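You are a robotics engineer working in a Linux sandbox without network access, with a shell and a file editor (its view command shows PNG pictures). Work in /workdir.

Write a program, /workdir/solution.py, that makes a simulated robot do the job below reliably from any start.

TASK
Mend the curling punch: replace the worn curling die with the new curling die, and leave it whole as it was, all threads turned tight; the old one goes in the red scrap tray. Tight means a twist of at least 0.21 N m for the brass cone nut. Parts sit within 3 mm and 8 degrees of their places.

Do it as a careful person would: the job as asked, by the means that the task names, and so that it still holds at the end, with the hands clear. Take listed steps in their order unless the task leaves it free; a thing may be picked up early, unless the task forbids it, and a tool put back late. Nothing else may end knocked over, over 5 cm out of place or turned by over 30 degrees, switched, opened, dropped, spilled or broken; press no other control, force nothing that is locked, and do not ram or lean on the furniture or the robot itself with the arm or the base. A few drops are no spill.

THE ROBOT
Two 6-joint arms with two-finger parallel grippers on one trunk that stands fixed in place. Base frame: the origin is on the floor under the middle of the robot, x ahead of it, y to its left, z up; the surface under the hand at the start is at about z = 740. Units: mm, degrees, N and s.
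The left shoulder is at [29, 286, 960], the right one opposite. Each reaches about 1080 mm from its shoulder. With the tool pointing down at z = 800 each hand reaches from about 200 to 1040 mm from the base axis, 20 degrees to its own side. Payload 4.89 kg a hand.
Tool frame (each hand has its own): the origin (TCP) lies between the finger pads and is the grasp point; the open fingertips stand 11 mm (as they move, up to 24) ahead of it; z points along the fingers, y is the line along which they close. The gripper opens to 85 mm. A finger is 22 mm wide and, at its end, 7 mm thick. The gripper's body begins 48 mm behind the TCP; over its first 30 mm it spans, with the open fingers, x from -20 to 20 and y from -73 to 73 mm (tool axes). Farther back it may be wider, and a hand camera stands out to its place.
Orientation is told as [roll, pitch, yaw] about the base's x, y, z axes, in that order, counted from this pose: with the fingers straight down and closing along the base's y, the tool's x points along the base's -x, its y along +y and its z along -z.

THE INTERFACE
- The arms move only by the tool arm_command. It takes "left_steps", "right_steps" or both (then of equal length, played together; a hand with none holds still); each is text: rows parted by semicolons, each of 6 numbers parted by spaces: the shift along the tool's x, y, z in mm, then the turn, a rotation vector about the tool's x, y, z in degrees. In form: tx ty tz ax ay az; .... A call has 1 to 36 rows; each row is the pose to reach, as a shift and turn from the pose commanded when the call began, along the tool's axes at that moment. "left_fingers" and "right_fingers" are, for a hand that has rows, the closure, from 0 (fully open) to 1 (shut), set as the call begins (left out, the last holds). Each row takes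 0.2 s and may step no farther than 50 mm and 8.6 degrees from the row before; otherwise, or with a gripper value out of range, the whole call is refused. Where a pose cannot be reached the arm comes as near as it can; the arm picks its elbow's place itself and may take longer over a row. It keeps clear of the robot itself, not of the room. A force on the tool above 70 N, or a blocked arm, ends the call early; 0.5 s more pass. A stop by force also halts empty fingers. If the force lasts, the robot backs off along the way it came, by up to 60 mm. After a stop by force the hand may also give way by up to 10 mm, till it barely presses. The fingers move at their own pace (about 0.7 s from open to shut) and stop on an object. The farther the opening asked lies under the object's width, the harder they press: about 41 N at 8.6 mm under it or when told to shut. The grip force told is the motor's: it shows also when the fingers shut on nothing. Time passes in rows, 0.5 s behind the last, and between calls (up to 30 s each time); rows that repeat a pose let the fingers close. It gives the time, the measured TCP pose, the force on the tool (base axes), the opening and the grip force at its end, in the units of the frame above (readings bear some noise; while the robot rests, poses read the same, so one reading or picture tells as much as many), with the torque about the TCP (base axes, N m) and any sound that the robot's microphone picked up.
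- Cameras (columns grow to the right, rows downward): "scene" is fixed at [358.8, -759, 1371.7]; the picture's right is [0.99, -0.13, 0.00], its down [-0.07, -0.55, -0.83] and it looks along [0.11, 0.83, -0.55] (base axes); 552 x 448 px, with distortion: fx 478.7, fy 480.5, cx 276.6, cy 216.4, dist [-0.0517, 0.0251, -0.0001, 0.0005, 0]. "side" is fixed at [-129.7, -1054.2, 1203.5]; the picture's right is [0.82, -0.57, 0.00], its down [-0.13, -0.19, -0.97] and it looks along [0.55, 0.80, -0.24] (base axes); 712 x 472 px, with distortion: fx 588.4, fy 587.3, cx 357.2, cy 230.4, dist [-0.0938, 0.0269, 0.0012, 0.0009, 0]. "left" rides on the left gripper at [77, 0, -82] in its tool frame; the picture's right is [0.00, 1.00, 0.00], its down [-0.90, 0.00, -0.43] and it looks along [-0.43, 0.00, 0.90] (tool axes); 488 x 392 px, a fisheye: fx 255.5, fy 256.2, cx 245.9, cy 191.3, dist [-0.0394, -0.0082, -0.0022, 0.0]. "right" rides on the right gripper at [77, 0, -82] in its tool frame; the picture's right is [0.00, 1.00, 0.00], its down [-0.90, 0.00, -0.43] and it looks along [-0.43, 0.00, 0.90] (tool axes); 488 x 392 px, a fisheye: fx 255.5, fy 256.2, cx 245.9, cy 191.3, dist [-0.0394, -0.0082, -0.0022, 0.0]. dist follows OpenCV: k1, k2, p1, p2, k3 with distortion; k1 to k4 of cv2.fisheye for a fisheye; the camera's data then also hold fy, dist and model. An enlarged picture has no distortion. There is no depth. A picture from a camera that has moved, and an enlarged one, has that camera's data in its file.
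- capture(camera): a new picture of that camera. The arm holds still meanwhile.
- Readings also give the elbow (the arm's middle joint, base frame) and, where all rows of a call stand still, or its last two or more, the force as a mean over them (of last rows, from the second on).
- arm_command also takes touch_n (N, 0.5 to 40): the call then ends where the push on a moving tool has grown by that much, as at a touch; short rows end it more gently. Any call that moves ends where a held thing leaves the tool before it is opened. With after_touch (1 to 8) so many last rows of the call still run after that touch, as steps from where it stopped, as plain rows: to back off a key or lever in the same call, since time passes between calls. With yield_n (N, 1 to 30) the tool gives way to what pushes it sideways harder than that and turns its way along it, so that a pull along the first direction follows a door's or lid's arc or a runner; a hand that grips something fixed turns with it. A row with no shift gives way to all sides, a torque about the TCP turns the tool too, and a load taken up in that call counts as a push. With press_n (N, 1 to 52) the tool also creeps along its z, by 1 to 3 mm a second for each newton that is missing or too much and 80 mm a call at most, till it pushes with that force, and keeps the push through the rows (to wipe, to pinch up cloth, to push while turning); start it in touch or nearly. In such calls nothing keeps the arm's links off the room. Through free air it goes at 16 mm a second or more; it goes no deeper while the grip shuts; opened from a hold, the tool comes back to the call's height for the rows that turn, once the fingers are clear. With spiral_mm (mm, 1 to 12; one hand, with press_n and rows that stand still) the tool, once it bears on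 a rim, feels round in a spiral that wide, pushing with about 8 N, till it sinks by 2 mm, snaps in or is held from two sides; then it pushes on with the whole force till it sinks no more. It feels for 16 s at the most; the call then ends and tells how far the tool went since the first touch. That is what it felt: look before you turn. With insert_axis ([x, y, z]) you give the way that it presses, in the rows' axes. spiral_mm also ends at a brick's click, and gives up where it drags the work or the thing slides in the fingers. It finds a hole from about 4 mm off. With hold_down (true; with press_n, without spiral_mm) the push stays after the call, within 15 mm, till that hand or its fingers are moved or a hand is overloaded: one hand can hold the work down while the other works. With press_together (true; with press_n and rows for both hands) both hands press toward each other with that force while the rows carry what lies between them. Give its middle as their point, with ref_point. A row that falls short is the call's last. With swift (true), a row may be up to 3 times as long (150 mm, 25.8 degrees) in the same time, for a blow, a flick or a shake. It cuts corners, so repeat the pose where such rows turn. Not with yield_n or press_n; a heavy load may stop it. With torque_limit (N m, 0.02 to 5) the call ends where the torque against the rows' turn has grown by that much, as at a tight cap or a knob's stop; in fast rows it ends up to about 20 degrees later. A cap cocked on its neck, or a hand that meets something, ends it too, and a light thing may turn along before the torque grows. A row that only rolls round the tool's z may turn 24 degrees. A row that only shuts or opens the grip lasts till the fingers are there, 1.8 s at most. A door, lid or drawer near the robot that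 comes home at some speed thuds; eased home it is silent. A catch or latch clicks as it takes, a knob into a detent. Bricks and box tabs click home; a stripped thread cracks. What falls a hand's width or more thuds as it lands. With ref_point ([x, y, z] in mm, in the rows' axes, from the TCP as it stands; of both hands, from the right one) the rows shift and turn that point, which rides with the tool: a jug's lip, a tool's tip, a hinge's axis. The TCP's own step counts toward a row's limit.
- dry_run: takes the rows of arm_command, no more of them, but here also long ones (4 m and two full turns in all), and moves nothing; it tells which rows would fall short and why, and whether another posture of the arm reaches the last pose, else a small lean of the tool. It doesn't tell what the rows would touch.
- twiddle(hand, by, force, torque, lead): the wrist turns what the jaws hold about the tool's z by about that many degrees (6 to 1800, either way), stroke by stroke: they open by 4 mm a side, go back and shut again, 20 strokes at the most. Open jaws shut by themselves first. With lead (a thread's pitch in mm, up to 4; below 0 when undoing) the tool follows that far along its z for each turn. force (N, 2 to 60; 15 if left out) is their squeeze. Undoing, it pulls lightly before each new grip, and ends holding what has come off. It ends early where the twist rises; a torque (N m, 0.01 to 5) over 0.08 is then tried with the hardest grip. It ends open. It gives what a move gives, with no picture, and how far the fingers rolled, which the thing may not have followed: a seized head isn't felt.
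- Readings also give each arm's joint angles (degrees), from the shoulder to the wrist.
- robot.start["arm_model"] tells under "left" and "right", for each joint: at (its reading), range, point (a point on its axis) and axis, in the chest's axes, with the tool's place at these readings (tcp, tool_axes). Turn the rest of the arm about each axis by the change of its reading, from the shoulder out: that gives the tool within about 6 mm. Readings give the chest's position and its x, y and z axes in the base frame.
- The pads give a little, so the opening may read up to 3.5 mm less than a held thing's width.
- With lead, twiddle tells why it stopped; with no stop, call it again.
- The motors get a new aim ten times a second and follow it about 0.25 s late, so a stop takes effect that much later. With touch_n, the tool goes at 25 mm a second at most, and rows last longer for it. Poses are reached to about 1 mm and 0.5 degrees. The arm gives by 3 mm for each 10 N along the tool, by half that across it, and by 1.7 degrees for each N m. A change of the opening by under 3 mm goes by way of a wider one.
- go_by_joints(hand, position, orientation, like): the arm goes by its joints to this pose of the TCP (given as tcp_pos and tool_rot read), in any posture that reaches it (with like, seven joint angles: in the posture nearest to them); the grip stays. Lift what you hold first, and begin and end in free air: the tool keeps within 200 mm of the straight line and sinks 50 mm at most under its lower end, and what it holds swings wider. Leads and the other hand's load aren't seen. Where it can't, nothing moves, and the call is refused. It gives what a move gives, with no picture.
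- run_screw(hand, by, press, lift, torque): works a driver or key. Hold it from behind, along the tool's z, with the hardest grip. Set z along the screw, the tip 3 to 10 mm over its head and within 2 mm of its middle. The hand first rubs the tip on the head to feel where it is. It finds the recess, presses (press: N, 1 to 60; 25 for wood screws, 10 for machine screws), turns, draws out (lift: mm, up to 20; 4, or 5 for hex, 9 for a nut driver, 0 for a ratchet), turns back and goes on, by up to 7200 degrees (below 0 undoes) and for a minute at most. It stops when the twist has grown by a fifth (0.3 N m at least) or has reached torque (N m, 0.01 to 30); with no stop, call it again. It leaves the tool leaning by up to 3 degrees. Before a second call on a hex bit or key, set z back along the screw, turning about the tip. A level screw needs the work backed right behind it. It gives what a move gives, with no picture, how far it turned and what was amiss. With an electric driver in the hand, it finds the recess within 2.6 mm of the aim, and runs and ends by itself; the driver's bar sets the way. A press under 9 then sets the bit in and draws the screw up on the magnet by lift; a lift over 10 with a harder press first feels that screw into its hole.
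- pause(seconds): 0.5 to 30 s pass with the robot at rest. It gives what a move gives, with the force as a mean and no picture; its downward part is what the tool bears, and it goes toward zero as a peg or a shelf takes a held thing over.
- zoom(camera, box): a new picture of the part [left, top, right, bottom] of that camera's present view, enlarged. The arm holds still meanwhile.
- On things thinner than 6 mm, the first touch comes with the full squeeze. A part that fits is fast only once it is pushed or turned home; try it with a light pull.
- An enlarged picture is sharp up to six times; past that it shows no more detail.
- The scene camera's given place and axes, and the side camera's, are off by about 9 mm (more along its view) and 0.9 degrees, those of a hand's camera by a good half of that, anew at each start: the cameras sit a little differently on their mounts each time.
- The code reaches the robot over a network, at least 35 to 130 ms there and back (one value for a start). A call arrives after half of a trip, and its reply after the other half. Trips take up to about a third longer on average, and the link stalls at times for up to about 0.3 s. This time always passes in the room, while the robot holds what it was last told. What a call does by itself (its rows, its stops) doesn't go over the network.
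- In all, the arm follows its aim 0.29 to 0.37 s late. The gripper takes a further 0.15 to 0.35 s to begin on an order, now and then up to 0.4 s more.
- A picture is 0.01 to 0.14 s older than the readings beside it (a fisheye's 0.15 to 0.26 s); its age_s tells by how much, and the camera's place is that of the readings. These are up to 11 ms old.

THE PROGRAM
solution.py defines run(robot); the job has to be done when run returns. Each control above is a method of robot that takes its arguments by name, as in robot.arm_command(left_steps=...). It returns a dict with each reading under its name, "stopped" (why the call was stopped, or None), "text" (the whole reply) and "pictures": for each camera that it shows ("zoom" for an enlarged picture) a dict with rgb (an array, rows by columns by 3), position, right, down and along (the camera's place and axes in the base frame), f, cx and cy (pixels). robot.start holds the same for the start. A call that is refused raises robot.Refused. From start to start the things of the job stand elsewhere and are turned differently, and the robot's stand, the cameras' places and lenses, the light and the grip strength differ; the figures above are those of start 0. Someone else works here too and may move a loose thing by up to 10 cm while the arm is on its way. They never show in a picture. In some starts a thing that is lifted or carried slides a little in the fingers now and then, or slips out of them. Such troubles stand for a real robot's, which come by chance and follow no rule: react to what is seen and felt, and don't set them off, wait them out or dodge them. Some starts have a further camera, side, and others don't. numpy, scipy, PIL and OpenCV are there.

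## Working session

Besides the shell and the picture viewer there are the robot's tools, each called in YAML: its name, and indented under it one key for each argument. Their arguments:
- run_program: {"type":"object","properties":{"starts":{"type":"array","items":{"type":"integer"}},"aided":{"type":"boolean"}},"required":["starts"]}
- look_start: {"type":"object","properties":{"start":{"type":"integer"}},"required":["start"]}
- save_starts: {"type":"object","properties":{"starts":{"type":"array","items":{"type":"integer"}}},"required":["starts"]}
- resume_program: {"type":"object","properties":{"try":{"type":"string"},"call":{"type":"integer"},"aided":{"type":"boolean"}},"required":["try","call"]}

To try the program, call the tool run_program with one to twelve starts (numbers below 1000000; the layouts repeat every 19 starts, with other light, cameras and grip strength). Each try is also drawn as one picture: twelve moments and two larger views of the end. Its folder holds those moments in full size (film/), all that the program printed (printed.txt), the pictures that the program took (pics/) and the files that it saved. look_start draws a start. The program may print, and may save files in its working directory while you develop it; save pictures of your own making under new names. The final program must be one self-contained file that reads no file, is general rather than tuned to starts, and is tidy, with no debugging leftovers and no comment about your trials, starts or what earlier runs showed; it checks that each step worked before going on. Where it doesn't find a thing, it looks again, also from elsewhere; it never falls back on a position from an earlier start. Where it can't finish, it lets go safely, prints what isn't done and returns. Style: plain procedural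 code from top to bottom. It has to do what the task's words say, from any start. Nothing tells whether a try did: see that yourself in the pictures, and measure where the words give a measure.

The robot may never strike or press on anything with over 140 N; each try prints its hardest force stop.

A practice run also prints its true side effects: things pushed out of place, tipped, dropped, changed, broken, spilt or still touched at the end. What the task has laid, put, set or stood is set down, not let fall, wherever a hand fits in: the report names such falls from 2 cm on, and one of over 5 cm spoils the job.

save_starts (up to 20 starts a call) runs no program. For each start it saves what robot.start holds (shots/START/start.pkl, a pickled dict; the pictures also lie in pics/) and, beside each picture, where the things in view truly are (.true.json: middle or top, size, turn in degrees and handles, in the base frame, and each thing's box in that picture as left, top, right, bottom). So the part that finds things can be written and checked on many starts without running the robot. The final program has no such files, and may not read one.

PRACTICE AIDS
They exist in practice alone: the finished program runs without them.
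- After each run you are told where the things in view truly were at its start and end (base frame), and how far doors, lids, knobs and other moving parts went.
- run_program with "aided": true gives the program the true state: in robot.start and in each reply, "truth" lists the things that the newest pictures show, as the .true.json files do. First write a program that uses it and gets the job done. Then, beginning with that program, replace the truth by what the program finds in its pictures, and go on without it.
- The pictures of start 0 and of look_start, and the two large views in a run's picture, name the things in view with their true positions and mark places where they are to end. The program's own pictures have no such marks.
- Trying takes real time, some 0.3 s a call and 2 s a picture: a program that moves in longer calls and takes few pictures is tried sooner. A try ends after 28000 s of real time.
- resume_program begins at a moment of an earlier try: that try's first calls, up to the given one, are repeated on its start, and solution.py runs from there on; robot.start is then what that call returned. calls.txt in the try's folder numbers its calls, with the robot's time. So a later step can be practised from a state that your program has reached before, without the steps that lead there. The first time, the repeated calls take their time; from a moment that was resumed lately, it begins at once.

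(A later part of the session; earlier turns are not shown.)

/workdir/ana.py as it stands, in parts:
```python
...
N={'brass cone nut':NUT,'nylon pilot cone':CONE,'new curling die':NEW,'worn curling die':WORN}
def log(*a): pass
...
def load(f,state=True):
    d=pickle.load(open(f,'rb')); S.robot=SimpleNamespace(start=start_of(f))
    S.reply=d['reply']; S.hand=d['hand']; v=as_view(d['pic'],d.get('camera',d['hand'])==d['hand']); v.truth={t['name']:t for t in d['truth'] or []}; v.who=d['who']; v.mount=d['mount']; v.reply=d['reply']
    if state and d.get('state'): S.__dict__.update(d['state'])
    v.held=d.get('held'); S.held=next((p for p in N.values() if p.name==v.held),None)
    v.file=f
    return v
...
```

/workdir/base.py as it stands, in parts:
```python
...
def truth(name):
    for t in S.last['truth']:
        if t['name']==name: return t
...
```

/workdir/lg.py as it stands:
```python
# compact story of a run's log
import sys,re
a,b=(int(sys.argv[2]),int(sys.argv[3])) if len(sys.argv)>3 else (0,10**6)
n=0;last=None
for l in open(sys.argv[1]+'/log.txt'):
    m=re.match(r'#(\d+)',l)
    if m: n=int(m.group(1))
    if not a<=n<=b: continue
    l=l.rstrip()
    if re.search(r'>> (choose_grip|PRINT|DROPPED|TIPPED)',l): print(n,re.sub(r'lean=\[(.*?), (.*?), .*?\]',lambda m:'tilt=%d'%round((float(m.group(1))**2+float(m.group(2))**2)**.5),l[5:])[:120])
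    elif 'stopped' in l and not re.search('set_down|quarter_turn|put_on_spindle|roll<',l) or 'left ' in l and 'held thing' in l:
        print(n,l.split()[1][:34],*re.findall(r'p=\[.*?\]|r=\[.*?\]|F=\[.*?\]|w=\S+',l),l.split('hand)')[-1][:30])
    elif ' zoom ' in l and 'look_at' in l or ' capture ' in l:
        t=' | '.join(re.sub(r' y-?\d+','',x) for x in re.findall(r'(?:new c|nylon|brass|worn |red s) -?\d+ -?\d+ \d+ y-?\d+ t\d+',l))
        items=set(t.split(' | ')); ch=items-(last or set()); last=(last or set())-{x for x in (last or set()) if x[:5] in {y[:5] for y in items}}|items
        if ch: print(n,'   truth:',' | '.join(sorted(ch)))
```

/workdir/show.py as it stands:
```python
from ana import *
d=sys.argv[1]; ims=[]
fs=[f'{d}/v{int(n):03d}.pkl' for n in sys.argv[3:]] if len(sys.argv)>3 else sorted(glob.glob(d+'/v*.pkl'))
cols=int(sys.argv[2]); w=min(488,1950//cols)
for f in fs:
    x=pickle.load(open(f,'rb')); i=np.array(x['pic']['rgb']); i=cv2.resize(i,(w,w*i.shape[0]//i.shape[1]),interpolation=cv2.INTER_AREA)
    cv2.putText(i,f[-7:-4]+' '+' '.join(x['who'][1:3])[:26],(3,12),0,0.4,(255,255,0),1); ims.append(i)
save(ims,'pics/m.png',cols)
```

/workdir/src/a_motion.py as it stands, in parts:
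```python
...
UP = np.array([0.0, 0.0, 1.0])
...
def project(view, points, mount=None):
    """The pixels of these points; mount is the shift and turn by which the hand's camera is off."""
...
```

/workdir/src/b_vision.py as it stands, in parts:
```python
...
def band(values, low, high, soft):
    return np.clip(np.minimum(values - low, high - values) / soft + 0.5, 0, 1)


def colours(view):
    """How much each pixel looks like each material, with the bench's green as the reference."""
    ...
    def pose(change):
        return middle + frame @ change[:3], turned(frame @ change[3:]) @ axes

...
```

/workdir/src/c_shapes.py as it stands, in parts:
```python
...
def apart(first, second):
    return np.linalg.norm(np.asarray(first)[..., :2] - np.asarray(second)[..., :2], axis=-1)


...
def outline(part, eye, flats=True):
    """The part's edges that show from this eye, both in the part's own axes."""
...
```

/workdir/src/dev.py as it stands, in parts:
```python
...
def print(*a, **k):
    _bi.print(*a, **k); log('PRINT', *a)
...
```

```bash
cd /workdir && awk '/^#21[4-9] /{p=1} /^#401 /{p=0} p' runs/023_start20/log.txt | grep -v "find_tray\|clear_yaw" | sed -E 's/ F=.* w=/ w=/; s/ (new c|nylon|brass|worn|red s) [0-9-].*//; s/<pick.*t=/ t=/' | grep -v "match=0.[0-3]" | awk '/ dry /{n++; if(n>2) next} !/ dry /{if(n>2) print "   ... dry x" n; n=0} {print}' | cut -c1-170
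```

```text
#214 move<lift t=402.7 p=[319.6, -79.4, 929.0] r=[0.0, 49.9, 170.5] w=61.9 g=0.1 
   >> DROPPED pilot cone 65.90310613513513 170.41860803995382 50
#215 move<travel<lookouts<part_places t=405.0 p=[319.5, -77.9, 1129.5] r=[0.0, 0.1, 170.5] w=61.9 g=0.1 
#216 move<travel<lookouts<part_places t=409.7 p=[380.7, -88.9, 1129.5] r=[0.1, 0.0, 13.6] w=61.9 g=0.0 
#217 move<travel<lookouts<part_places t=411.0 p=[384.8, -89.2, 1129.7] r=[0.1, 0.0, 0.0] w=61.9 g=0.0 
#219 capture wide_view<lookouts<part_places<take
   >> part_guesses pilot cone [[327.06, 6.2, 774.1], [407.06, 42.2, 774.1], [193.06, -87.8, 774.1], [561.06, -241.8, 774.1]] 
#220 move<travel<take t=416.1 p=[327.0, 6.3, 929.6] r=[0.1, 0.2, -14.8] w=61.7 g=0.0 
#222 zoom close_view<look_at<take<pick
#223 move<travel<take t=439.2 p=[407.3, 42.6, 929.9] r=[0.1, 0.1, 44.9] w=62.2 g=0.0 
#225 zoom close_view<look_at<take<pick
   >> fit_resting pilot cone middle=[409.41, 42.88, 757.1] axes=[-0.0, 0.0, -1.0] match=0.71 
   >> fit_resting pilot cone middle=[407.71, 43.36, 763.61] axes=[-0.57, -0.82, -0.03] match=0.54 
   >> fit_resting pilot cone middle=[405.68, 44.63, 760.42] axes=[-0.15, 0.14, -0.98] match=0.78 
#226 dry within_reach<choose_grip<take<pick every row is in reach
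   >> choose_grip pilot cone yaw=-43.67 lean=[8.29, 8.68, 0.0] width=44.00 cost=12.01 
#227 move<reach_for<take t=464.5 p=[406.4, 44.1, 930.1] r=[0.0, 11.7, -43.5] w=62.2 g=0.0 
#228 move<reach_for<take t=469.8 p=[407.0, 44.2, 815.4] r=[0.1, 11.7, -43.4] w=61.8 g=0.1 
#230 zoom close_view<look_at<reach_for<take
#231 set_opening<take t=479.6 p=[406.9, 44.2, 815.4] r=[0.0, 11.7, -43.5] w=61.8 g=0.1 
#232 move<lift<take t=481.9 p=[406.7, 44.7, 930.5] r=[0.0, 12.1, -43.5] w=61.9 g=0.1 
#233 move<travel<take t=484.8 p=[193.4, -87.6, 931.2] r=[0.2, 0.0, -90.2] w=61.9 g=0.0 
#235 zoom close_view<look_at<take<pick
   >> fit_resting pilot cone middle=[190.18, -90.94, 757.1] axes=[0.0, 0.0, 1.0] match=0.41 
   >> fit_resting pilot cone middle=[190.98, -87.43, 762.49] axes=[0.94, 0.34, -0.03] match=0.70 
   >> fit_resting pilot cone middle=[187.12, -86.11, 762.71] axes=[0.47, -0.86, -0.17] match=0.81 
#236 dry within_reach<choose_grip<take<pick right hand would fall short: row 6 (row 6: the arm would meet the robot's body; short by 54.0 mm and 0.0 degrees; no clear pos
#237 dry within_reach<choose_grip<take<pick right hand would fall short: row 6 (row 6: the arm would meet the robot's body; short by 53.0 mm and 0.0 degrees; no clear pos
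   ... dry x21
   >> choose_grip pilot cone None 
#257 move<travel<take t=511.4 p=[193.2, -88.2, 1041.8] r=[0.2, -0.1, -90.2] w=61.9 g=0.0 
#258 move<travel<take t=514.9 p=[561.3, -242.2, 1041.6] r=[0.1, -0.1, -90.2] w=61.9 g=0.1 
#260 zoom close_view<look_at<take<pick
   >> fit_resting pilot cone middle=[578.09, -240.15, 760.18] axes=[0.46, 0.87, -0.2] match=0.56 
#261 dry within_reach<choose_grip<take<pick every row is in reach
   >> choose_grip pilot cone yaw=-118.04 lean=[10.59, -5.64, 0.0] width=44.00 cost=27.10 
#262 move<reach_for<take t=542.0 p=[577.9, -241.1, 1041.5] r=[0.0, 12.0, -118.0] w=61.9 g=0.0 
#263 move<reach_for<take t=548.5 p=[577.7, -241.4, 907.6] r=[0.1, 12.0, -118.0] w=61.9 g=0.1 stopped in row 30 (right hand): TOUCH
#264 set_opening<take t=549.4 p=[577.5, -241.3, 907.8] r=[0.0, 12.0, -118.0] w=61.9 g=0.1 
#265 move<lift<take t=550.6 p=[577.9, -240.7, 930.8] r=[0.0, 12.0, -118.0] w=61.9 g=0.0 
#266 move<travel<lookouts<part_places t=553.0 p=[578.2, -240.3, 1128.7] r=[0.1, -0.1, -118.1] w=61.9 g=0.1 
#267 move<travel<lookouts<part_places t=557.1 p=[495.6, -29.0, 1130.1] r=[-0.1, 0.0, 0.1] w=61.9 g=0.1 
#269 capture wide_view<lookouts<part_places<take
   >> part_guesses pilot cone [[333.06, 8.2, 774.1], [413.06, 44.2, 774.1], [675.06, 48.2, 774.1], [583.06, -195.8, 774.1]] 
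#270 move<travel<take t=562.1 p=[334.0, 8.8, 931.2] r=[0.0, 0.0, -14.9] w=61.4 g=0.0 
#272 zoom close_view<look_at<take<pick
#273 move<travel<take t=588.6 p=[412.8, 44.7, 930.0] r=[-0.1, -0.1, -74.8] w=62.1 g=0.1 
#275 zoom close_view<look_at<take<pick
#276 move<travel<lookouts<part_places t=614.0 p=[414.1, 44.9, 1129.3] r=[0.0, -0.1, -74.8] w=62.1 g=0.0 
#277 move<travel<lookouts<part_places t=616.1 p=[345.2, 80.2, 1131.1] r=[-0.2, 0.0, -40.0] w=61.4 g=0.0 
#279 capture wide_view<lookouts<part_places<take
   >> part_guesses pilot cone [[327.06, 16.2, 774.1], [193.06, -81.8, 774.1], [405.06, 56.2, 774.1], [649.06, 158.2, 774.1]] 
#280 move<travel<take t=620.8 p=[328.4, 16.4, 930.8] r=[0.2, 0.3, -30.2] w=61.4 g=0.1 
#282 zoom close_view<look_at<take<pick
#283 move<travel<take t=645.0 p=[327.1, 17.1, 983.9] r=[0.0, 0.1, -30.2] w=62.0 g=0.0 
#284 move<travel<take t=647.0 p=[193.5, -83.0, 983.4] r=[0.1, -0.2, -15.2] w=62.0 g=0.0 
#286 zoom close_view<look_at<take<pick
   >> fit_resting pilot cone middle=[187.21, -88.31, 761.41] axes=[0.4, -0.92, -0.04] match=0.63 
   >> fit_resting pilot cone middle=[189.3, -88.33, 761.05] axes=[-0.96, -0.26, -0.15] match=0.67 
#287 dry within_reach<choose_grip<take<pick right hand would fall short: row 4, 5, 6 (row 4: joint 6 at its end (1 is at the shoulder); short by 2.0 mm and 36.0 degrees; 
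#288 dry within_reach<choose_grip<take<pick right hand would fall short: row 4, 5, 6 (row 4: joint 6 at its end (1 is at the shoulder); short by 2.0 mm and 36.0 degrees; 
   ... dry x3
   >> choose_grip pilot cone yaw=14.98 lean=[-3.1, 11.59, 0.0] width=44.00 cost=26.75 
#290 move<reach_for<take t=669.9 p=[189.6, -88.3, 983.4] r=[0.2, 11.8, 15.1] w=62.0 g=0.0 
#291 move<reach_for<take t=677.4 p=[189.3, -87.5, 817.0] r=[0.1, 11.8, 15.1] w=61.7 g=0.0 
#293 zoom close_view<look_at<reach_for<take
   >> fit_resting pilot cone middle=[187.35, -89.43, 757.1] axes=[-0.0, 0.0, 1.0] match=0.48 
   >> fit_resting pilot cone middle=[187.57, -87.65, 762.0] axes=[0.41, -0.91, -0.06] match=0.60 
   >> fit_resting pilot cone middle=[189.25, -88.93, 763.38] axes=[0.97, -0.0, 0.24] match=0.61 
#294 move<reach_for<take t=687.3 p=[189.0, -88.5, 817.0] r=[0.2, 11.8, 15.1] w=61.7 g=0.1 
#295 move<reach_for<take t=690.2 p=[188.9, -89.2, 765.5] r=[0.1, 11.8, 15.1] w=61.7 g=0.1 
#296 set_opening<grip<reach_for<take t=692.3 p=[189.0, -89.2, 765.6] r=[0.2, 11.8, 15.1] w=34.1 g=36.7 
#297 set_opening<take t=693.8 p=[189.0, -89.2, 765.6] r=[0.2, 11.8, 15.1] w=61.6 g=0.1 
#298 move<lift<take t=696.7 p=[189.3, -88.6, 930.1] r=[0.2, 11.8, 15.1] w=61.6 g=0.0 
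#299 move<travel<take t=698.5 p=[189.1, -90.0, 988.9] r=[-0.1, 0.0, 15.0] w=61.6 g=0.2 
#300 move<travel<take t=701.2 p=[405.6, 56.9, 989.0] r=[0.0, 0.2, -29.8] w=61.6 g=0.1 
#301 move<travel<take t=702.7 p=[404.7, 56.2, 929.5] r=[0.0, 0.1, -29.8] w=61.6 g=0.1 
#303 zoom close_view<look_at<take<pick
#304 move<travel<take t=729.1 p=[405.1, 57.1, 1054.5] r=[0.1, 0.1, -29.8] w=61.6 g=0.0 
#305 move<travel<take t=731.8 p=[649.5, 157.3, 1054.2] r=[0.2, 0.2, 0.0] w=61.6 g=0.1 
#307 zoom close_view<look_at<take<pick
#308 move<travel<lookouts<part_places t=757.8 p=[650.1, 157.9, 1092.9] r=[0.2, 0.1, 0.0] w=61.6 g=0.2 
#309 move<travel<lookouts<part_places t=761.9 p=[344.8, -259.6, 1129.6] r=[-0.2, -0.2, 39.7] w=61.6 g=0.2 
#311 capture wide_view<lookouts<part_places<take
   >> part_guesses pilot cone [[327.06, -3.8, 774.1], [189.06, -97.8, 774.1], [409.06, -175.8, 774.1], [533.06, -239.8, 774.1]] 
#312 move<travel<take t=768.0 p=[326.6, -3.9, 930.6] r=[0.0, -0.1, -74.8] w=61.6 g=0.0 
#314 zoom close_view<look_at<take<pick
#315 move<travel<take t=795.8 p=[189.1, -97.9, 930.7] r=[-0.1, -0.1, 74.9] w=61.6 g=0.1 
#317 zoom close_view<look_at<take<pick
   >> fit_resting pilot cone middle=[187.82, -92.79, 757.1] axes=[-0.0, -0.0, 1.0] match=0.40 
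   >> fit_resting pilot cone middle=[186.15, -92.82, 761.44] axes=[-0.99, -0.16, -0.01] match=0.76 
   >> fit_resting pilot cone middle=[185.56, -92.83, 762.75] axes=[0.25, -0.95, -0.2] match=0.81 
#318 dry within_reach<choose_grip<take<pick right hand would fall short: row 6 (row 6: the arm would meet the robot's body; short by 54.0 mm and 0.0 degrees; no clear pos
#319 dry within_reach<choose_grip<take<pick right hand would fall short: row 6 (row 6: the arm would meet the robot's body; short by 53.0 mm and 0.0 degrees; no clear pos
   ... dry x28
   >> choose_grip pilot cone None 
#346 move<travel<take t=823.6 p=[409.0, -176.2, 929.9] r=[0.2, -0.2, 135.0] w=61.6 g=0.0 
#348 zoom close_view<look_at<take<pick
#349 move<travel<take t=847.4 p=[407.9, -175.8, 970.7] r=[0.0, -0.1, 134.9] w=61.6 g=0.0 
#350 move<travel<take t=851.0 p=[532.8, -240.0, 969.9] r=[0.1, 0.1, 29.9] w=61.6 g=0.1 
#352 zoom close_view<look_at<take<pick
   >> fit_resting pilot cone middle=[553.16, -234.53, 762.08] axes=[0.04, 1.0, 0.0] match=0.44 
   >> fit_resting pilot cone middle=[548.92, -230.96, 763.31] axes=[-0.98, 0.04, -0.21] match=0.57 
#353 dry within_reach<choose_grip<take<pick every row is in reach
   >> choose_grip pilot cone yaw=-2.55 lean=[0.0, 0.0, 0.0] width=44.00 cost=24.97 
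#354 move<reach_for<take t=874.5 p=[547.6, -231.4, 971.3] r=[0.0, 0.2, -2.6] w=61.6 g=0.1 
#355 move<reach_for<take t=881.4 p=[548.2, -231.0, 819.2] r=[0.0, 0.2, -2.6] w=61.6 g=0.0 
#357 zoom close_view<look_at<reach_for<take
   >> fit_resting pilot cone middle=[549.3, -229.88, 764.01] axes=[-0.85, 0.11, -0.52] match=0.44 
#358 set_opening<take t=890.1 p=[548.2, -231.0, 819.2] r=[0.0, 0.2, -2.6] w=61.6 g=0.1 
#359 move<lift<take t=892.4 p=[548.4, -230.7, 929.8] r=[0.0, 0.0, -2.6] w=61.6 g=0.1 
#360 move<travel<lookouts<part_places t=894.7 p=[549.1, -231.0, 1130.7] r=[0.0, 0.0, -2.6] w=61.6 g=0.0 
#361 move<travel<lookouts<part_places t=897.4 p=[304.7, -89.4, 1130.6] r=[-0.1, 0.2, -0.1] w=61.6 g=0.0 
#363 capture wide_view<lookouts<part_places<take
   >> part_guesses pilot cone [[323.06, 6.2, 774.1], [189.06, -93.8, 774.1], [403.06, 42.2, 774.1], [423.06, -243.8, 774.1]] 
#364 move<travel<take t=902.5 p=[323.9, 6.7, 929.9] r=[-0.1, 0.2, -0.1] w=61.6 g=0.0 
#366 zoom close_view<look_at<take<pick
#367 move<travel<take t=927.6 p=[323.3, 6.9, 1001.7] r=[0.0, 0.2, -0.1] w=61.6 g=0.1 
#368 move<travel<take t=929.7 p=[188.6, -93.5, 1002.5] r=[0.1, -0.2, 15.0] w=61.6 g=0.0 
#370 zoom close_view<look_at<take<pick
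   >> fit_resting pilot cone middle=[187.53, -93.78, 757.1] axes=[-0.0, 0.0, 1.0] match=0.43 
   >> fit_resting pilot cone middle=[186.12, -93.89, 761.87] axes=[0.27, -0.96, -0.06] match=0.65 
   >> fit_resting pilot cone middle=[185.5, -93.43, 765.7] axes=[0.99, -0.0, 0.16] match=0.74 
#371 dry within_reach<choose_grip<take<pick every row is in reach
   >> choose_grip pilot cone yaw=179.99 lean=[0.0, 24.0, -0.0] width=44.00 cost=18.28 
#372 move<reach_for<take t=953.0 p=[187.1, -93.7, 1001.7] r=[9.5, -18.0, 152.1] w=61.6 g=0.1 
#373 move<reach_for<take t=954.7 p=[186.6, -93.5, 1002.7] r=[0.1, -24.1, 179.7] w=61.6 g=0.0 
#374 move<reach_for<take t=962.6 p=[185.8, -93.4, 826.8] r=[0.1, -24.1, 179.7] w=61.6 g=0.1 
#375 move<reach_for<take t=963.7 p=[185.9, -93.2, 821.8] r=[0.1, -24.1, 179.7] w=61.6 g=0.0 
#377 zoom close_view<look_at<reach_for<take
   >> fit_resting pilot cone middle=[177.89, -92.04, 757.1] axes=[-0.0, 0.0, -1.0] match=0.41 
   >> fit_resting pilot cone middle=[187.42, -93.5, 762.61] axes=[0.26, -0.96, -0.09] match=1.08 
#378 move<reach_for<take t=967.9 p=[188.7, -93.4, 821.6] r=[0.1, -24.1, 179.7] w=61.6 g=0.0 
#379 move<reach_for<take t=970.8 p=[190.1, -94.5, 771.0] r=[0.1, -24.1, 179.7] w=61.6 g=0.0 
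#380 set_opening<grip<reach_for<take t=972.9 p=[189.6, -94.3, 771.1] r=[0.1, -24.1, 179.9] w=33.8 g=36.8 
#381 set_opening<take t=974.4 p=[189.6, -94.3, 771.2] r=[0.1, -24.1, 179.9] w=61.5 g=0.1 
#382 move<lift<take t=977.1 p=[188.6, -93.5, 929.8] r=[0.0, -24.0, 179.9] w=61.5 g=0.0 
#383 move<travel<take t=979.0 p=[189.3, -93.9, 1002.6] r=[0.0, 0.0, 179.9] w=61.5 g=0.0 
#384 move<travel<take t=983.5 p=[403.6, 42.3, 1001.8] r=[0.1, 0.3, 45.1] w=61.5 g=0.1 
#385 move<travel<take t=985.0 p=[403.7, 42.5, 931.0] r=[-0.1, -0.1, 45.1] w=61.5 g=0.0 
#387 zoom close_view<look_at<take<pick
   >> fit_resting pilot cone middle=[407.02, 43.13, 757.1] axes=[0.0, 0.0, -1.0] match=0.74 
   >> fit_resting pilot cone middle=[407.75, 43.21, 763.56] axes=[-0.55, -0.83, -0.02] match=0.54 
   >> fit_resting pilot cone middle=[405.49, 44.67, 760.28] axes=[-0.15, 0.15, -0.98] match=0.77 
#388 dry within_reach<choose_grip<take<pick every row is in reach
   >> choose_grip pilot cone yaw=134.04 lean=[17.25, 16.68, -0.0] width=44.00 cost=14.37 
#389 move<reach_for<take t=1014.4 p=[407.3, 42.9, 929.7] r=[0.1, -24.1, 133.8] w=61.5 g=0.1 
#390 move<reach_for<take t=1019.7 p=[407.7, 43.0, 815.7] r=[0.2, -24.1, 133.7] w=61.5 g=0.1 
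#392 zoom close_view<look_at<reach_for<take
#393 set_opening<take t=1030.0 p=[407.8, 43.1, 815.9] r=[0.1, -24.1, 133.7] w=61.5 g=0.0 
#394 move<lift<take t=1032.3 p=[406.4, 42.7, 930.3] r=[0.1, -24.1, 133.7] w=61.5 g=0.1 
#395 move<travel<take t=1035.6 p=[421.5, -243.4, 930.2] r=[-0.2, -0.1, 90.1] w=61.5 g=0.1 
#397 zoom close_view<look_at<take<pick
#398 move<travel<take t=1059.8 p=[383.7, -89.5, 929.3] r=[0.1, -0.2, 0.0] w=61.5 g=0.1 
#400 zoom close_view<look_at<take<pick
   >> PRINT FAILED pilot cone the pilot cone was not found or could not be gripped
```

```bash
cd /workdir && python3 show.py runs/023_start20 4 219 225 235 260 286 293 352 377
```

```text
(no output)
```

View /workdir/pics/m.png

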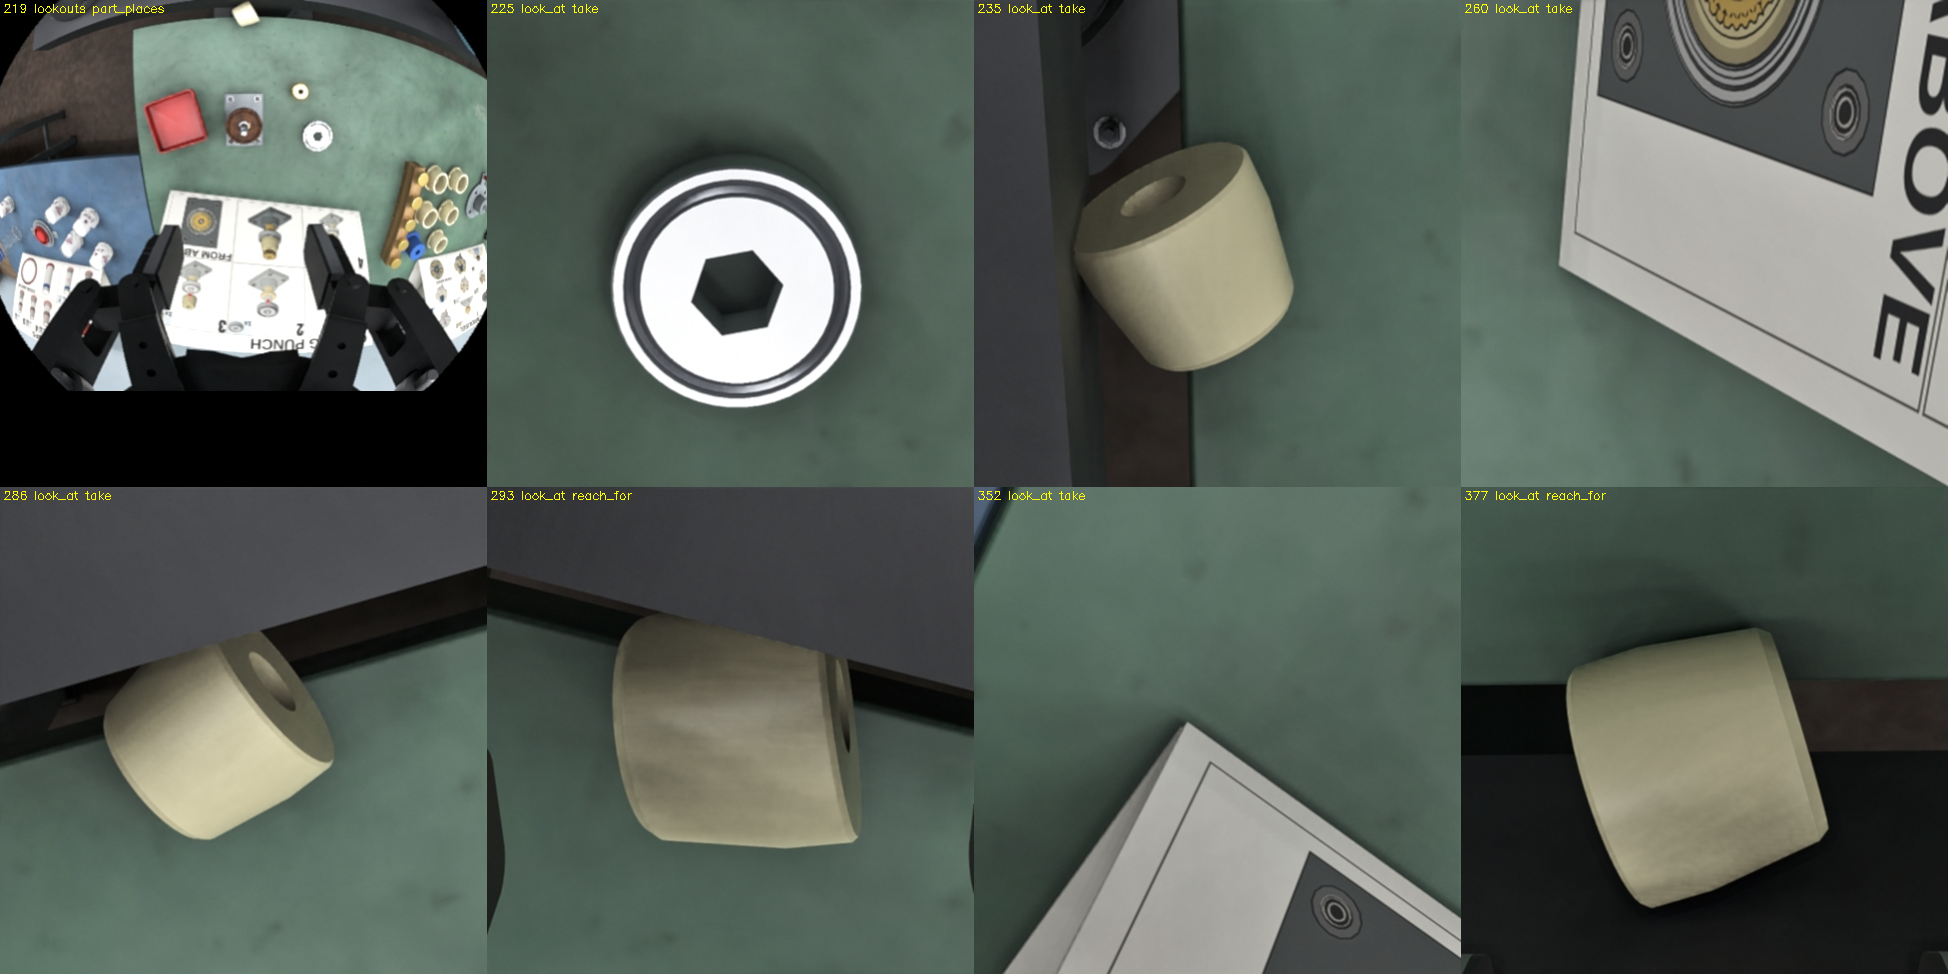

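```bash
cd /workdir && cat > t20.py <<'E'
# colour statistics in true and false resting fits, from the logs
from ana import *
from collections import defaultdict
def stats(v,part,pose):
    pts = outline(part, (v.position - pose.middle) @ pose.axes)[:, 0] @ pose.axes.T + pose.middle
    shape = np.zeros(v.rgb.shape[:2], np.uint8)
    cv2.fillConvexPoly(shape, cv2.convexHull(np.int32(project(v, pts).round())), 1); m=shape>0
    image = cv2.GaussianBlur(v.rgb.astype(np.float32), (0, 0), 0.7)
    logs, glare = np.log(image + 4), band(image[..., :2].min(-1), 240, 999, 10)
    red, blue, light = logs[..., 0] - logs[..., 1], logs[..., 2] - logs[..., 1], logs[..., 1]
    bench = (red < -0.1) & (red > -0.4) & (blue < -0.02) & (blue > -0.35) & (light > 3.7)
    raw=np.median(blue[m]-red[m]/2)
    if bench.mean() > 0.02: red, blue = red - np.median(red[bench]) - 0.2, blue - np.median(blue[bench]) - 0.165
    c=colours(v)
    return [c[part.colour][m].mean(), glare[m].mean(), np.median(red[m]), np.median(blue[m]), raw, c['steel'][m].mean(), c['cream'][m].mean(), c['brass'][m].mean(), c['brown'][m].mean()]
P={p.name:p for p in N.values()}; T={p.name:k for k,p in N.items()}
res=defaultdict(list)
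for pat in sys.argv[1:]:
  for d in sorted(glob.glob('runs/'+pat)):
    cur=None; best={}
    for l in open(d+'/log.txt'):
        m=re.match(r'#(\d+) zoom',l)
        if m: cur=int(m.group(1))
        m=re.match(r'   >> fit_resting (.*) middle=(\[.*?\]) axes=(\[.*?\]) match=(\S+)',l)
        if m and float(m.group(4))>best.get(cur,(0.4,))[0]: best[cur]=(float(m.group(4)),m.group(1),np.array(eval(m.group(2))),np.array(eval(m.group(3))))
    for n,(match,name,mid,ax) in best.items():
        v=load('%s/v%03d.pkl'%(d,n)); p=P[name]; t=v.truth.get(T[name])
        if not v.truth: continue
        v.scale=v.focal[0]/np.linalg.norm(mid-v.position)
        true=t is not None and 'centre' in t and apart(t['centre'],mid)<12
        axes=Rotation.align_vectors([ax],[UP])[0].as_matrix()
        row=[match]+stats(v,p,SimpleNamespace(middle=mid,axes=axes))
        res[name,true].append(row)
        if not true and match>0.5: print(d,n,name,np.array(row))
print('match own glare red blue raw steel cream brass brown')
for k,a in sorted(res.items()):
    a=np.array(a); print(k,len(a),'\n  min',a.min(0),'\n  p5 ',np.percentile(a,5,0),'\n  med',np.median(a,0),'\n  max',a.max(0))
E
python3 t20.py '018_*' '021_*' '023_*' 2>&1 | tail -70
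```

```text
runs/023_start20 225 pilot cone [ 0.78  0.44  0.63 -0.02 -0.05  0.01  0.85  0.44  0.44  0.  ]
runs/023_start20 260 pilot cone [ 0.56  0.5   0.   -0.01 -0.1  -0.04  0.3   0.5   0.    0.  ]
runs/023_start20 352 pilot cone [ 0.57  0.39  0.   -0.01 -0.09 -0.04  0.41  0.39  0.    0.  ]
runs/023_start20 387 pilot cone [ 0.77  0.44  0.63 -0.02 -0.06  0.    0.85  0.44  0.44  0.  ]
runs/023_start20 456 pilot cone [ 0.77  0.46  0.66 -0.02 -0.06  0.    0.85  0.46  0.46  0.  ]
runs/023_start20 473 pilot cone [ 0.79  0.45  0.64 -0.02 -0.06  0.    0.85  0.45  0.45  0.  ]
match own glare red blue raw steel cream brass brown
('brass cone nut', np.True_) 128 
  min [ 0.71  0.74  0.    0.04 -0.61 -0.76  0.    0.    0.74  0.  ] 
  p5  [ 0.84  0.81  0.    0.08 -0.61 -0.73  0.    0.    0.81  0.01] 
  med [ 0.94  0.87  0.    0.14 -0.58 -0.65  0.    0.01  0.87  0.03] 
  max [ 1.11  0.96  0.4   0.17 -0.49 -0.42  0.28  0.34  0.96  0.26]
('new die', np.True_) 95 
  min [ 0.81  0.67  0.   -0.05 -0.08 -0.06  0.67  0.    0.    0.  ] 
  p5  [ 0.88  0.76  0.   -0.05 -0.04 -0.06  0.76  0.    0.    0.  ] 
  med [ 1.14  0.81  0.   -0.04 -0.01  0.03  0.81  0.    0.    0.  ] 
  max [ 1.23  0.93  0.53 -0.01  0.01  0.11  0.93  0.38  0.37  0.  ]
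('pilot cone', np.False_) 7 
  min [ 0.44  0.34  0.   -0.02 -0.1  -0.04  0.3   0.34  0.    0.  ] 
  p5  [ 0.48  0.36  0.   -0.02 -0.1  -0.04  0.33  0.36  0.    0.  ] 
  med [ 0.77  0.44  0.63 -0.02 -0.06  0.    0.85  0.44  0.44  0.  ] 
  max [ 0.79  0.5   0.66 -0.01 -0.05  0.01  0.85  0.5   0.46  0.  ]
('pilot cone', np.True_) 159 
  min [ 0.61  0.64  0.   -0.   -0.26 -0.36  0.    0.64  0.01  0.  ] 
  p5  [ 0.83  0.8   0.    0.   -0.25 -0.31  0.    0.8   0.01  0.  ] 
  med [ 1.17  0.88  0.    0.02 -0.23 -0.2   0.    0.88  0.04  0.  ] 
  max [ 1.32  0.98  0.02  0.05 -0.19 -0.11  0.09  0.98  0.17  0.09]
('worn die', np.True_) 39 
  min [ 1.08  0.79  0.    0.28 -0.27 -0.52  0.    0.    0.01  0.79] 
  p5  [ 1.09  0.8   0.    0.28 -0.26 -0.49  0.    0.    0.02  0.8 ] 
  med [ 1.12  0.82  0.    0.31 -0.24 -0.41  0.1   0.    0.04  0.82] 
  max [ 1.24  0.88  0.01  0.35 -0.23 -0.28  0.11  0.02  0.16  0.88]
```

```bash
cd /workdir && python3 lg.py runs/023_start22; python3 lg.py runs/023_start24
```

```text
6    truth: brass 435 -40 861 t0 | new c 432 70 748 t0 | nylon 435 -40 835 t0 | red s 438 -169 751 t0 | worn  435 -40 810 t0
100    truth: brass 338 36 913 t0
102 move<bring<set_down<put_at p=[339.2, 36.3, 806.1] r=[0.0, -2.2, 75.1] F=[0.1, -0.8, 0.1] w=0.0 : the held thing left the tool
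102  PRINT Trying again: the brass cone nut slipped out of the fingers.
109    truth: brass 310 -44 749 t180
113  choose_grip brass cone nut yaw=0.00 tilt=0 width=31.00 cost=0.00
121 move<lift<take<pick p=[308.1, -43.0, 918.9] r=[0.3, 0.0, 0.1] F=[-1.6, 0.2, -0.3] w=0.0 : the held thing left the tool
121  PRINT Trying again: the brass cone nut slipped out of the fingers.
128    truth: brass 309 -49 749 t180
132  choose_grip brass cone nut yaw=-15.00 tilt=0 width=31.00 cost=0.00
149    truth: brass 419 227 912 t180
172    truth: brass 419 228 749 t0
173  choose_grip brass cone nut yaw=120.00 tilt=0 width=31.00 cost=0.00
184    truth: brass 371 144 911 t0
192    truth: brass 371 145 749 t0
200  choose_grip brass cone nut yaw=0.00 tilt=0 width=31.00 cost=0.00
212 move p=[394.2, -70.9, 832.5] r=[0.0, -35.1, 36.3] F=[1.5, -0.6, -1.8] w=30.7 : TOUCH
214  DROPPED brass cone nut 50.7318801183528 -143.56766634158348 -35
218    truth: brass 460 -98 749 t0 | red s 438 -171 751 t0
222  choose_grip brass cone nut yaw=90.00 tilt=12 width=31.00 cost=4.09
233    truth: brass 342 35 908 t11
241    truth: brass 343 35 749 t0
241  PRINT recovered brass cone nut
248  choose_grip pilot cone yaw=0.00 tilt=0 width=44.00
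258  DROPPED pilot cone 61.374001917766364 -93.25667837741659 -35
262    truth: nylon 436 -95 763 t19
269  choose_grip pilot cone yaw=90.00 tilt=12 width=44.00 cost=4.08
280    truth: nylon 388 158 922 t7
288    truth: nylon 387 156 757 t0
288  PRINT recovered pilot cone
296  choose_grip brass cone nut yaw=-0.00 tilt=0 width=31.00 cost=0.00
310  DROPPED brass cone nut 63.19866439533003 -149.13683096077108 -35
314    truth: brass 396 -64 761 t0
318  choose_grip brass cone nut yaw=45.00 tilt=24 width=31.00 cost=10.26
329    truth: brass 343 35 908 t24
337    truth: brass 343 36 749 t0
341  choose_grip brass cone nut yaw=75.00 tilt=0 width=31.00 cost=0.46
352    truth: brass 343 36 913 t0
360    truth: brass 343 38 749 t0
360  PRINT recovered brass cone nut
368  choose_grip pilot cone yaw=-15.00 tilt=0 width=44.00 cost=0.00
382  DROPPED pilot cone 68.96154853602636 -76.12360915555693 50
386    truth: nylon 447 -99 757 t0 | red s 438 -172 751 t0
393  choose_grip pilot cone yaw=90.00 tilt=12 width=44.00 cost=6.82
404    truth: nylon 388 156 919 t12
412    truth: nylon 388 157 757 t0
412  PRINT recovered pilot cone
424  choose_grip new die yaw=-45.00 tilt=0 width=58.00 cost=0.00
438  DROPPED new die 70.05542659276536 -127.77566276447901 -35
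442    truth: new c 403 -92 756 t18
446  choose_grip new die yaw=90.00 tilt=12 width=58.00 cost=5.75
454 move<lift<take<pick p=[402.7, -92.7, 925.4] r=[0.1, -12.1, 89.8] F=[-0.5, -0.1, -0.5] w=0.0 : the held thing left the tool
454  PRINT Trying again: the new die slipped out of the fingers.
461    truth: new c 355 -104 748 t0 | red s 438 -180 751 t0
465  choose_grip new die yaw=-90.00 tilt=0 width=58.00 cost=1.93
476    truth: new c 424 71 915 t0
484    truth: new c 424 73 748 t0
484  PRINT recovered new die
484  PRINT robot time 993.7 real 1385
6    truth: brass 435 110 861 t0 | new c 532 269 748 t0 | nylon 435 110 835 t0 | red s 468 -25 751 t0 | worn  435 110 810 t0
100    truth: brass 399 218 913 t0
108    truth: brass 400 219 749 t0
116  choose_grip brass cone nut yaw=-15.00 tilt=0 width=31.00 cost=0.00
130  DROPPED brass cone nut 60.8264567441059 122.17368175303517 -35
134    truth: brass 405 157 754 t39
138  choose_grip brass cone nut yaw=-91.07 tilt=24 width=31.00 cost=11.12
149    truth: brass 399 244 914 t15
157    truth: brass 399 241 749 t0
157  PRINT recovered brass cone nut
164  choose_grip pilot cone yaw=0.00 tilt=0 width=44.00
174  DROPPED pilot cone 63.12520522925428 157.95664774982043 -35
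178    truth: nylon 339 144 761 t99
182  choose_grip pilot cone yaw=-5.06 tilt=0 width=44.00 cost=0.08
194    truth: nylon 430 324 923 t99
210    truth: nylon 431 323 757 t0
211  choose_grip pilot cone yaw=105.00 tilt=0 width=44.00 cost=0.00
215    truth: nylon 505 357 757 t0
225  choose_grip pilot cone yaw=75.00 tilt=0 width=44.00 cost=0.00
236    truth: nylon 339 182 922 t0
244    truth: nylon 340 182 757 t0
244  PRINT recovered pilot cone
252  choose_grip brass cone nut yaw=0.00 tilt=0 width=31.00 cost=0.00
266  DROPPED brass cone nut 60.1354502176406 82.02927376958269 -35
270    truth: brass 440 158 754 t37
274  choose_grip brass cone nut yaw=-93.72 tilt=24 width=31.00 cost=10.20
285    truth: brass 412 255 913 t13
293    truth: brass 410 253 749 t0
293  PRINT recovered brass cone nut
301  choose_grip pilot cone yaw=-0.00 tilt=0 width=44.00 cost=0.00
315  DROPPED pilot cone 71.88524183507646 99.94766680843583 -35
319    truth: nylon 432 169 762 t17
323  choose_grip pilot cone yaw=-100.01 tilt=12 width=44.00 cost=4.20
334    truth: nylon 430 340 925 t5
342    truth: nylon 431 337 757 t0
342  PRINT recovered pilot cone
353  choose_grip new die yaw=0.00 tilt=0 width=58.00 cost=0.00
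367  DROPPED new die 74.53017635226439 -118.13271046824096 -35
371    truth: new c 414 52 755 t14
375  choose_grip new die yaw=90.00 tilt=12 width=58.00 cost=7.96
386    truth: new c 483 209 921 t2
394    truth: new c 484 210 748 t0
394  PRINT recovered new die
394  PRINT robot time 929.8 real 1343
```

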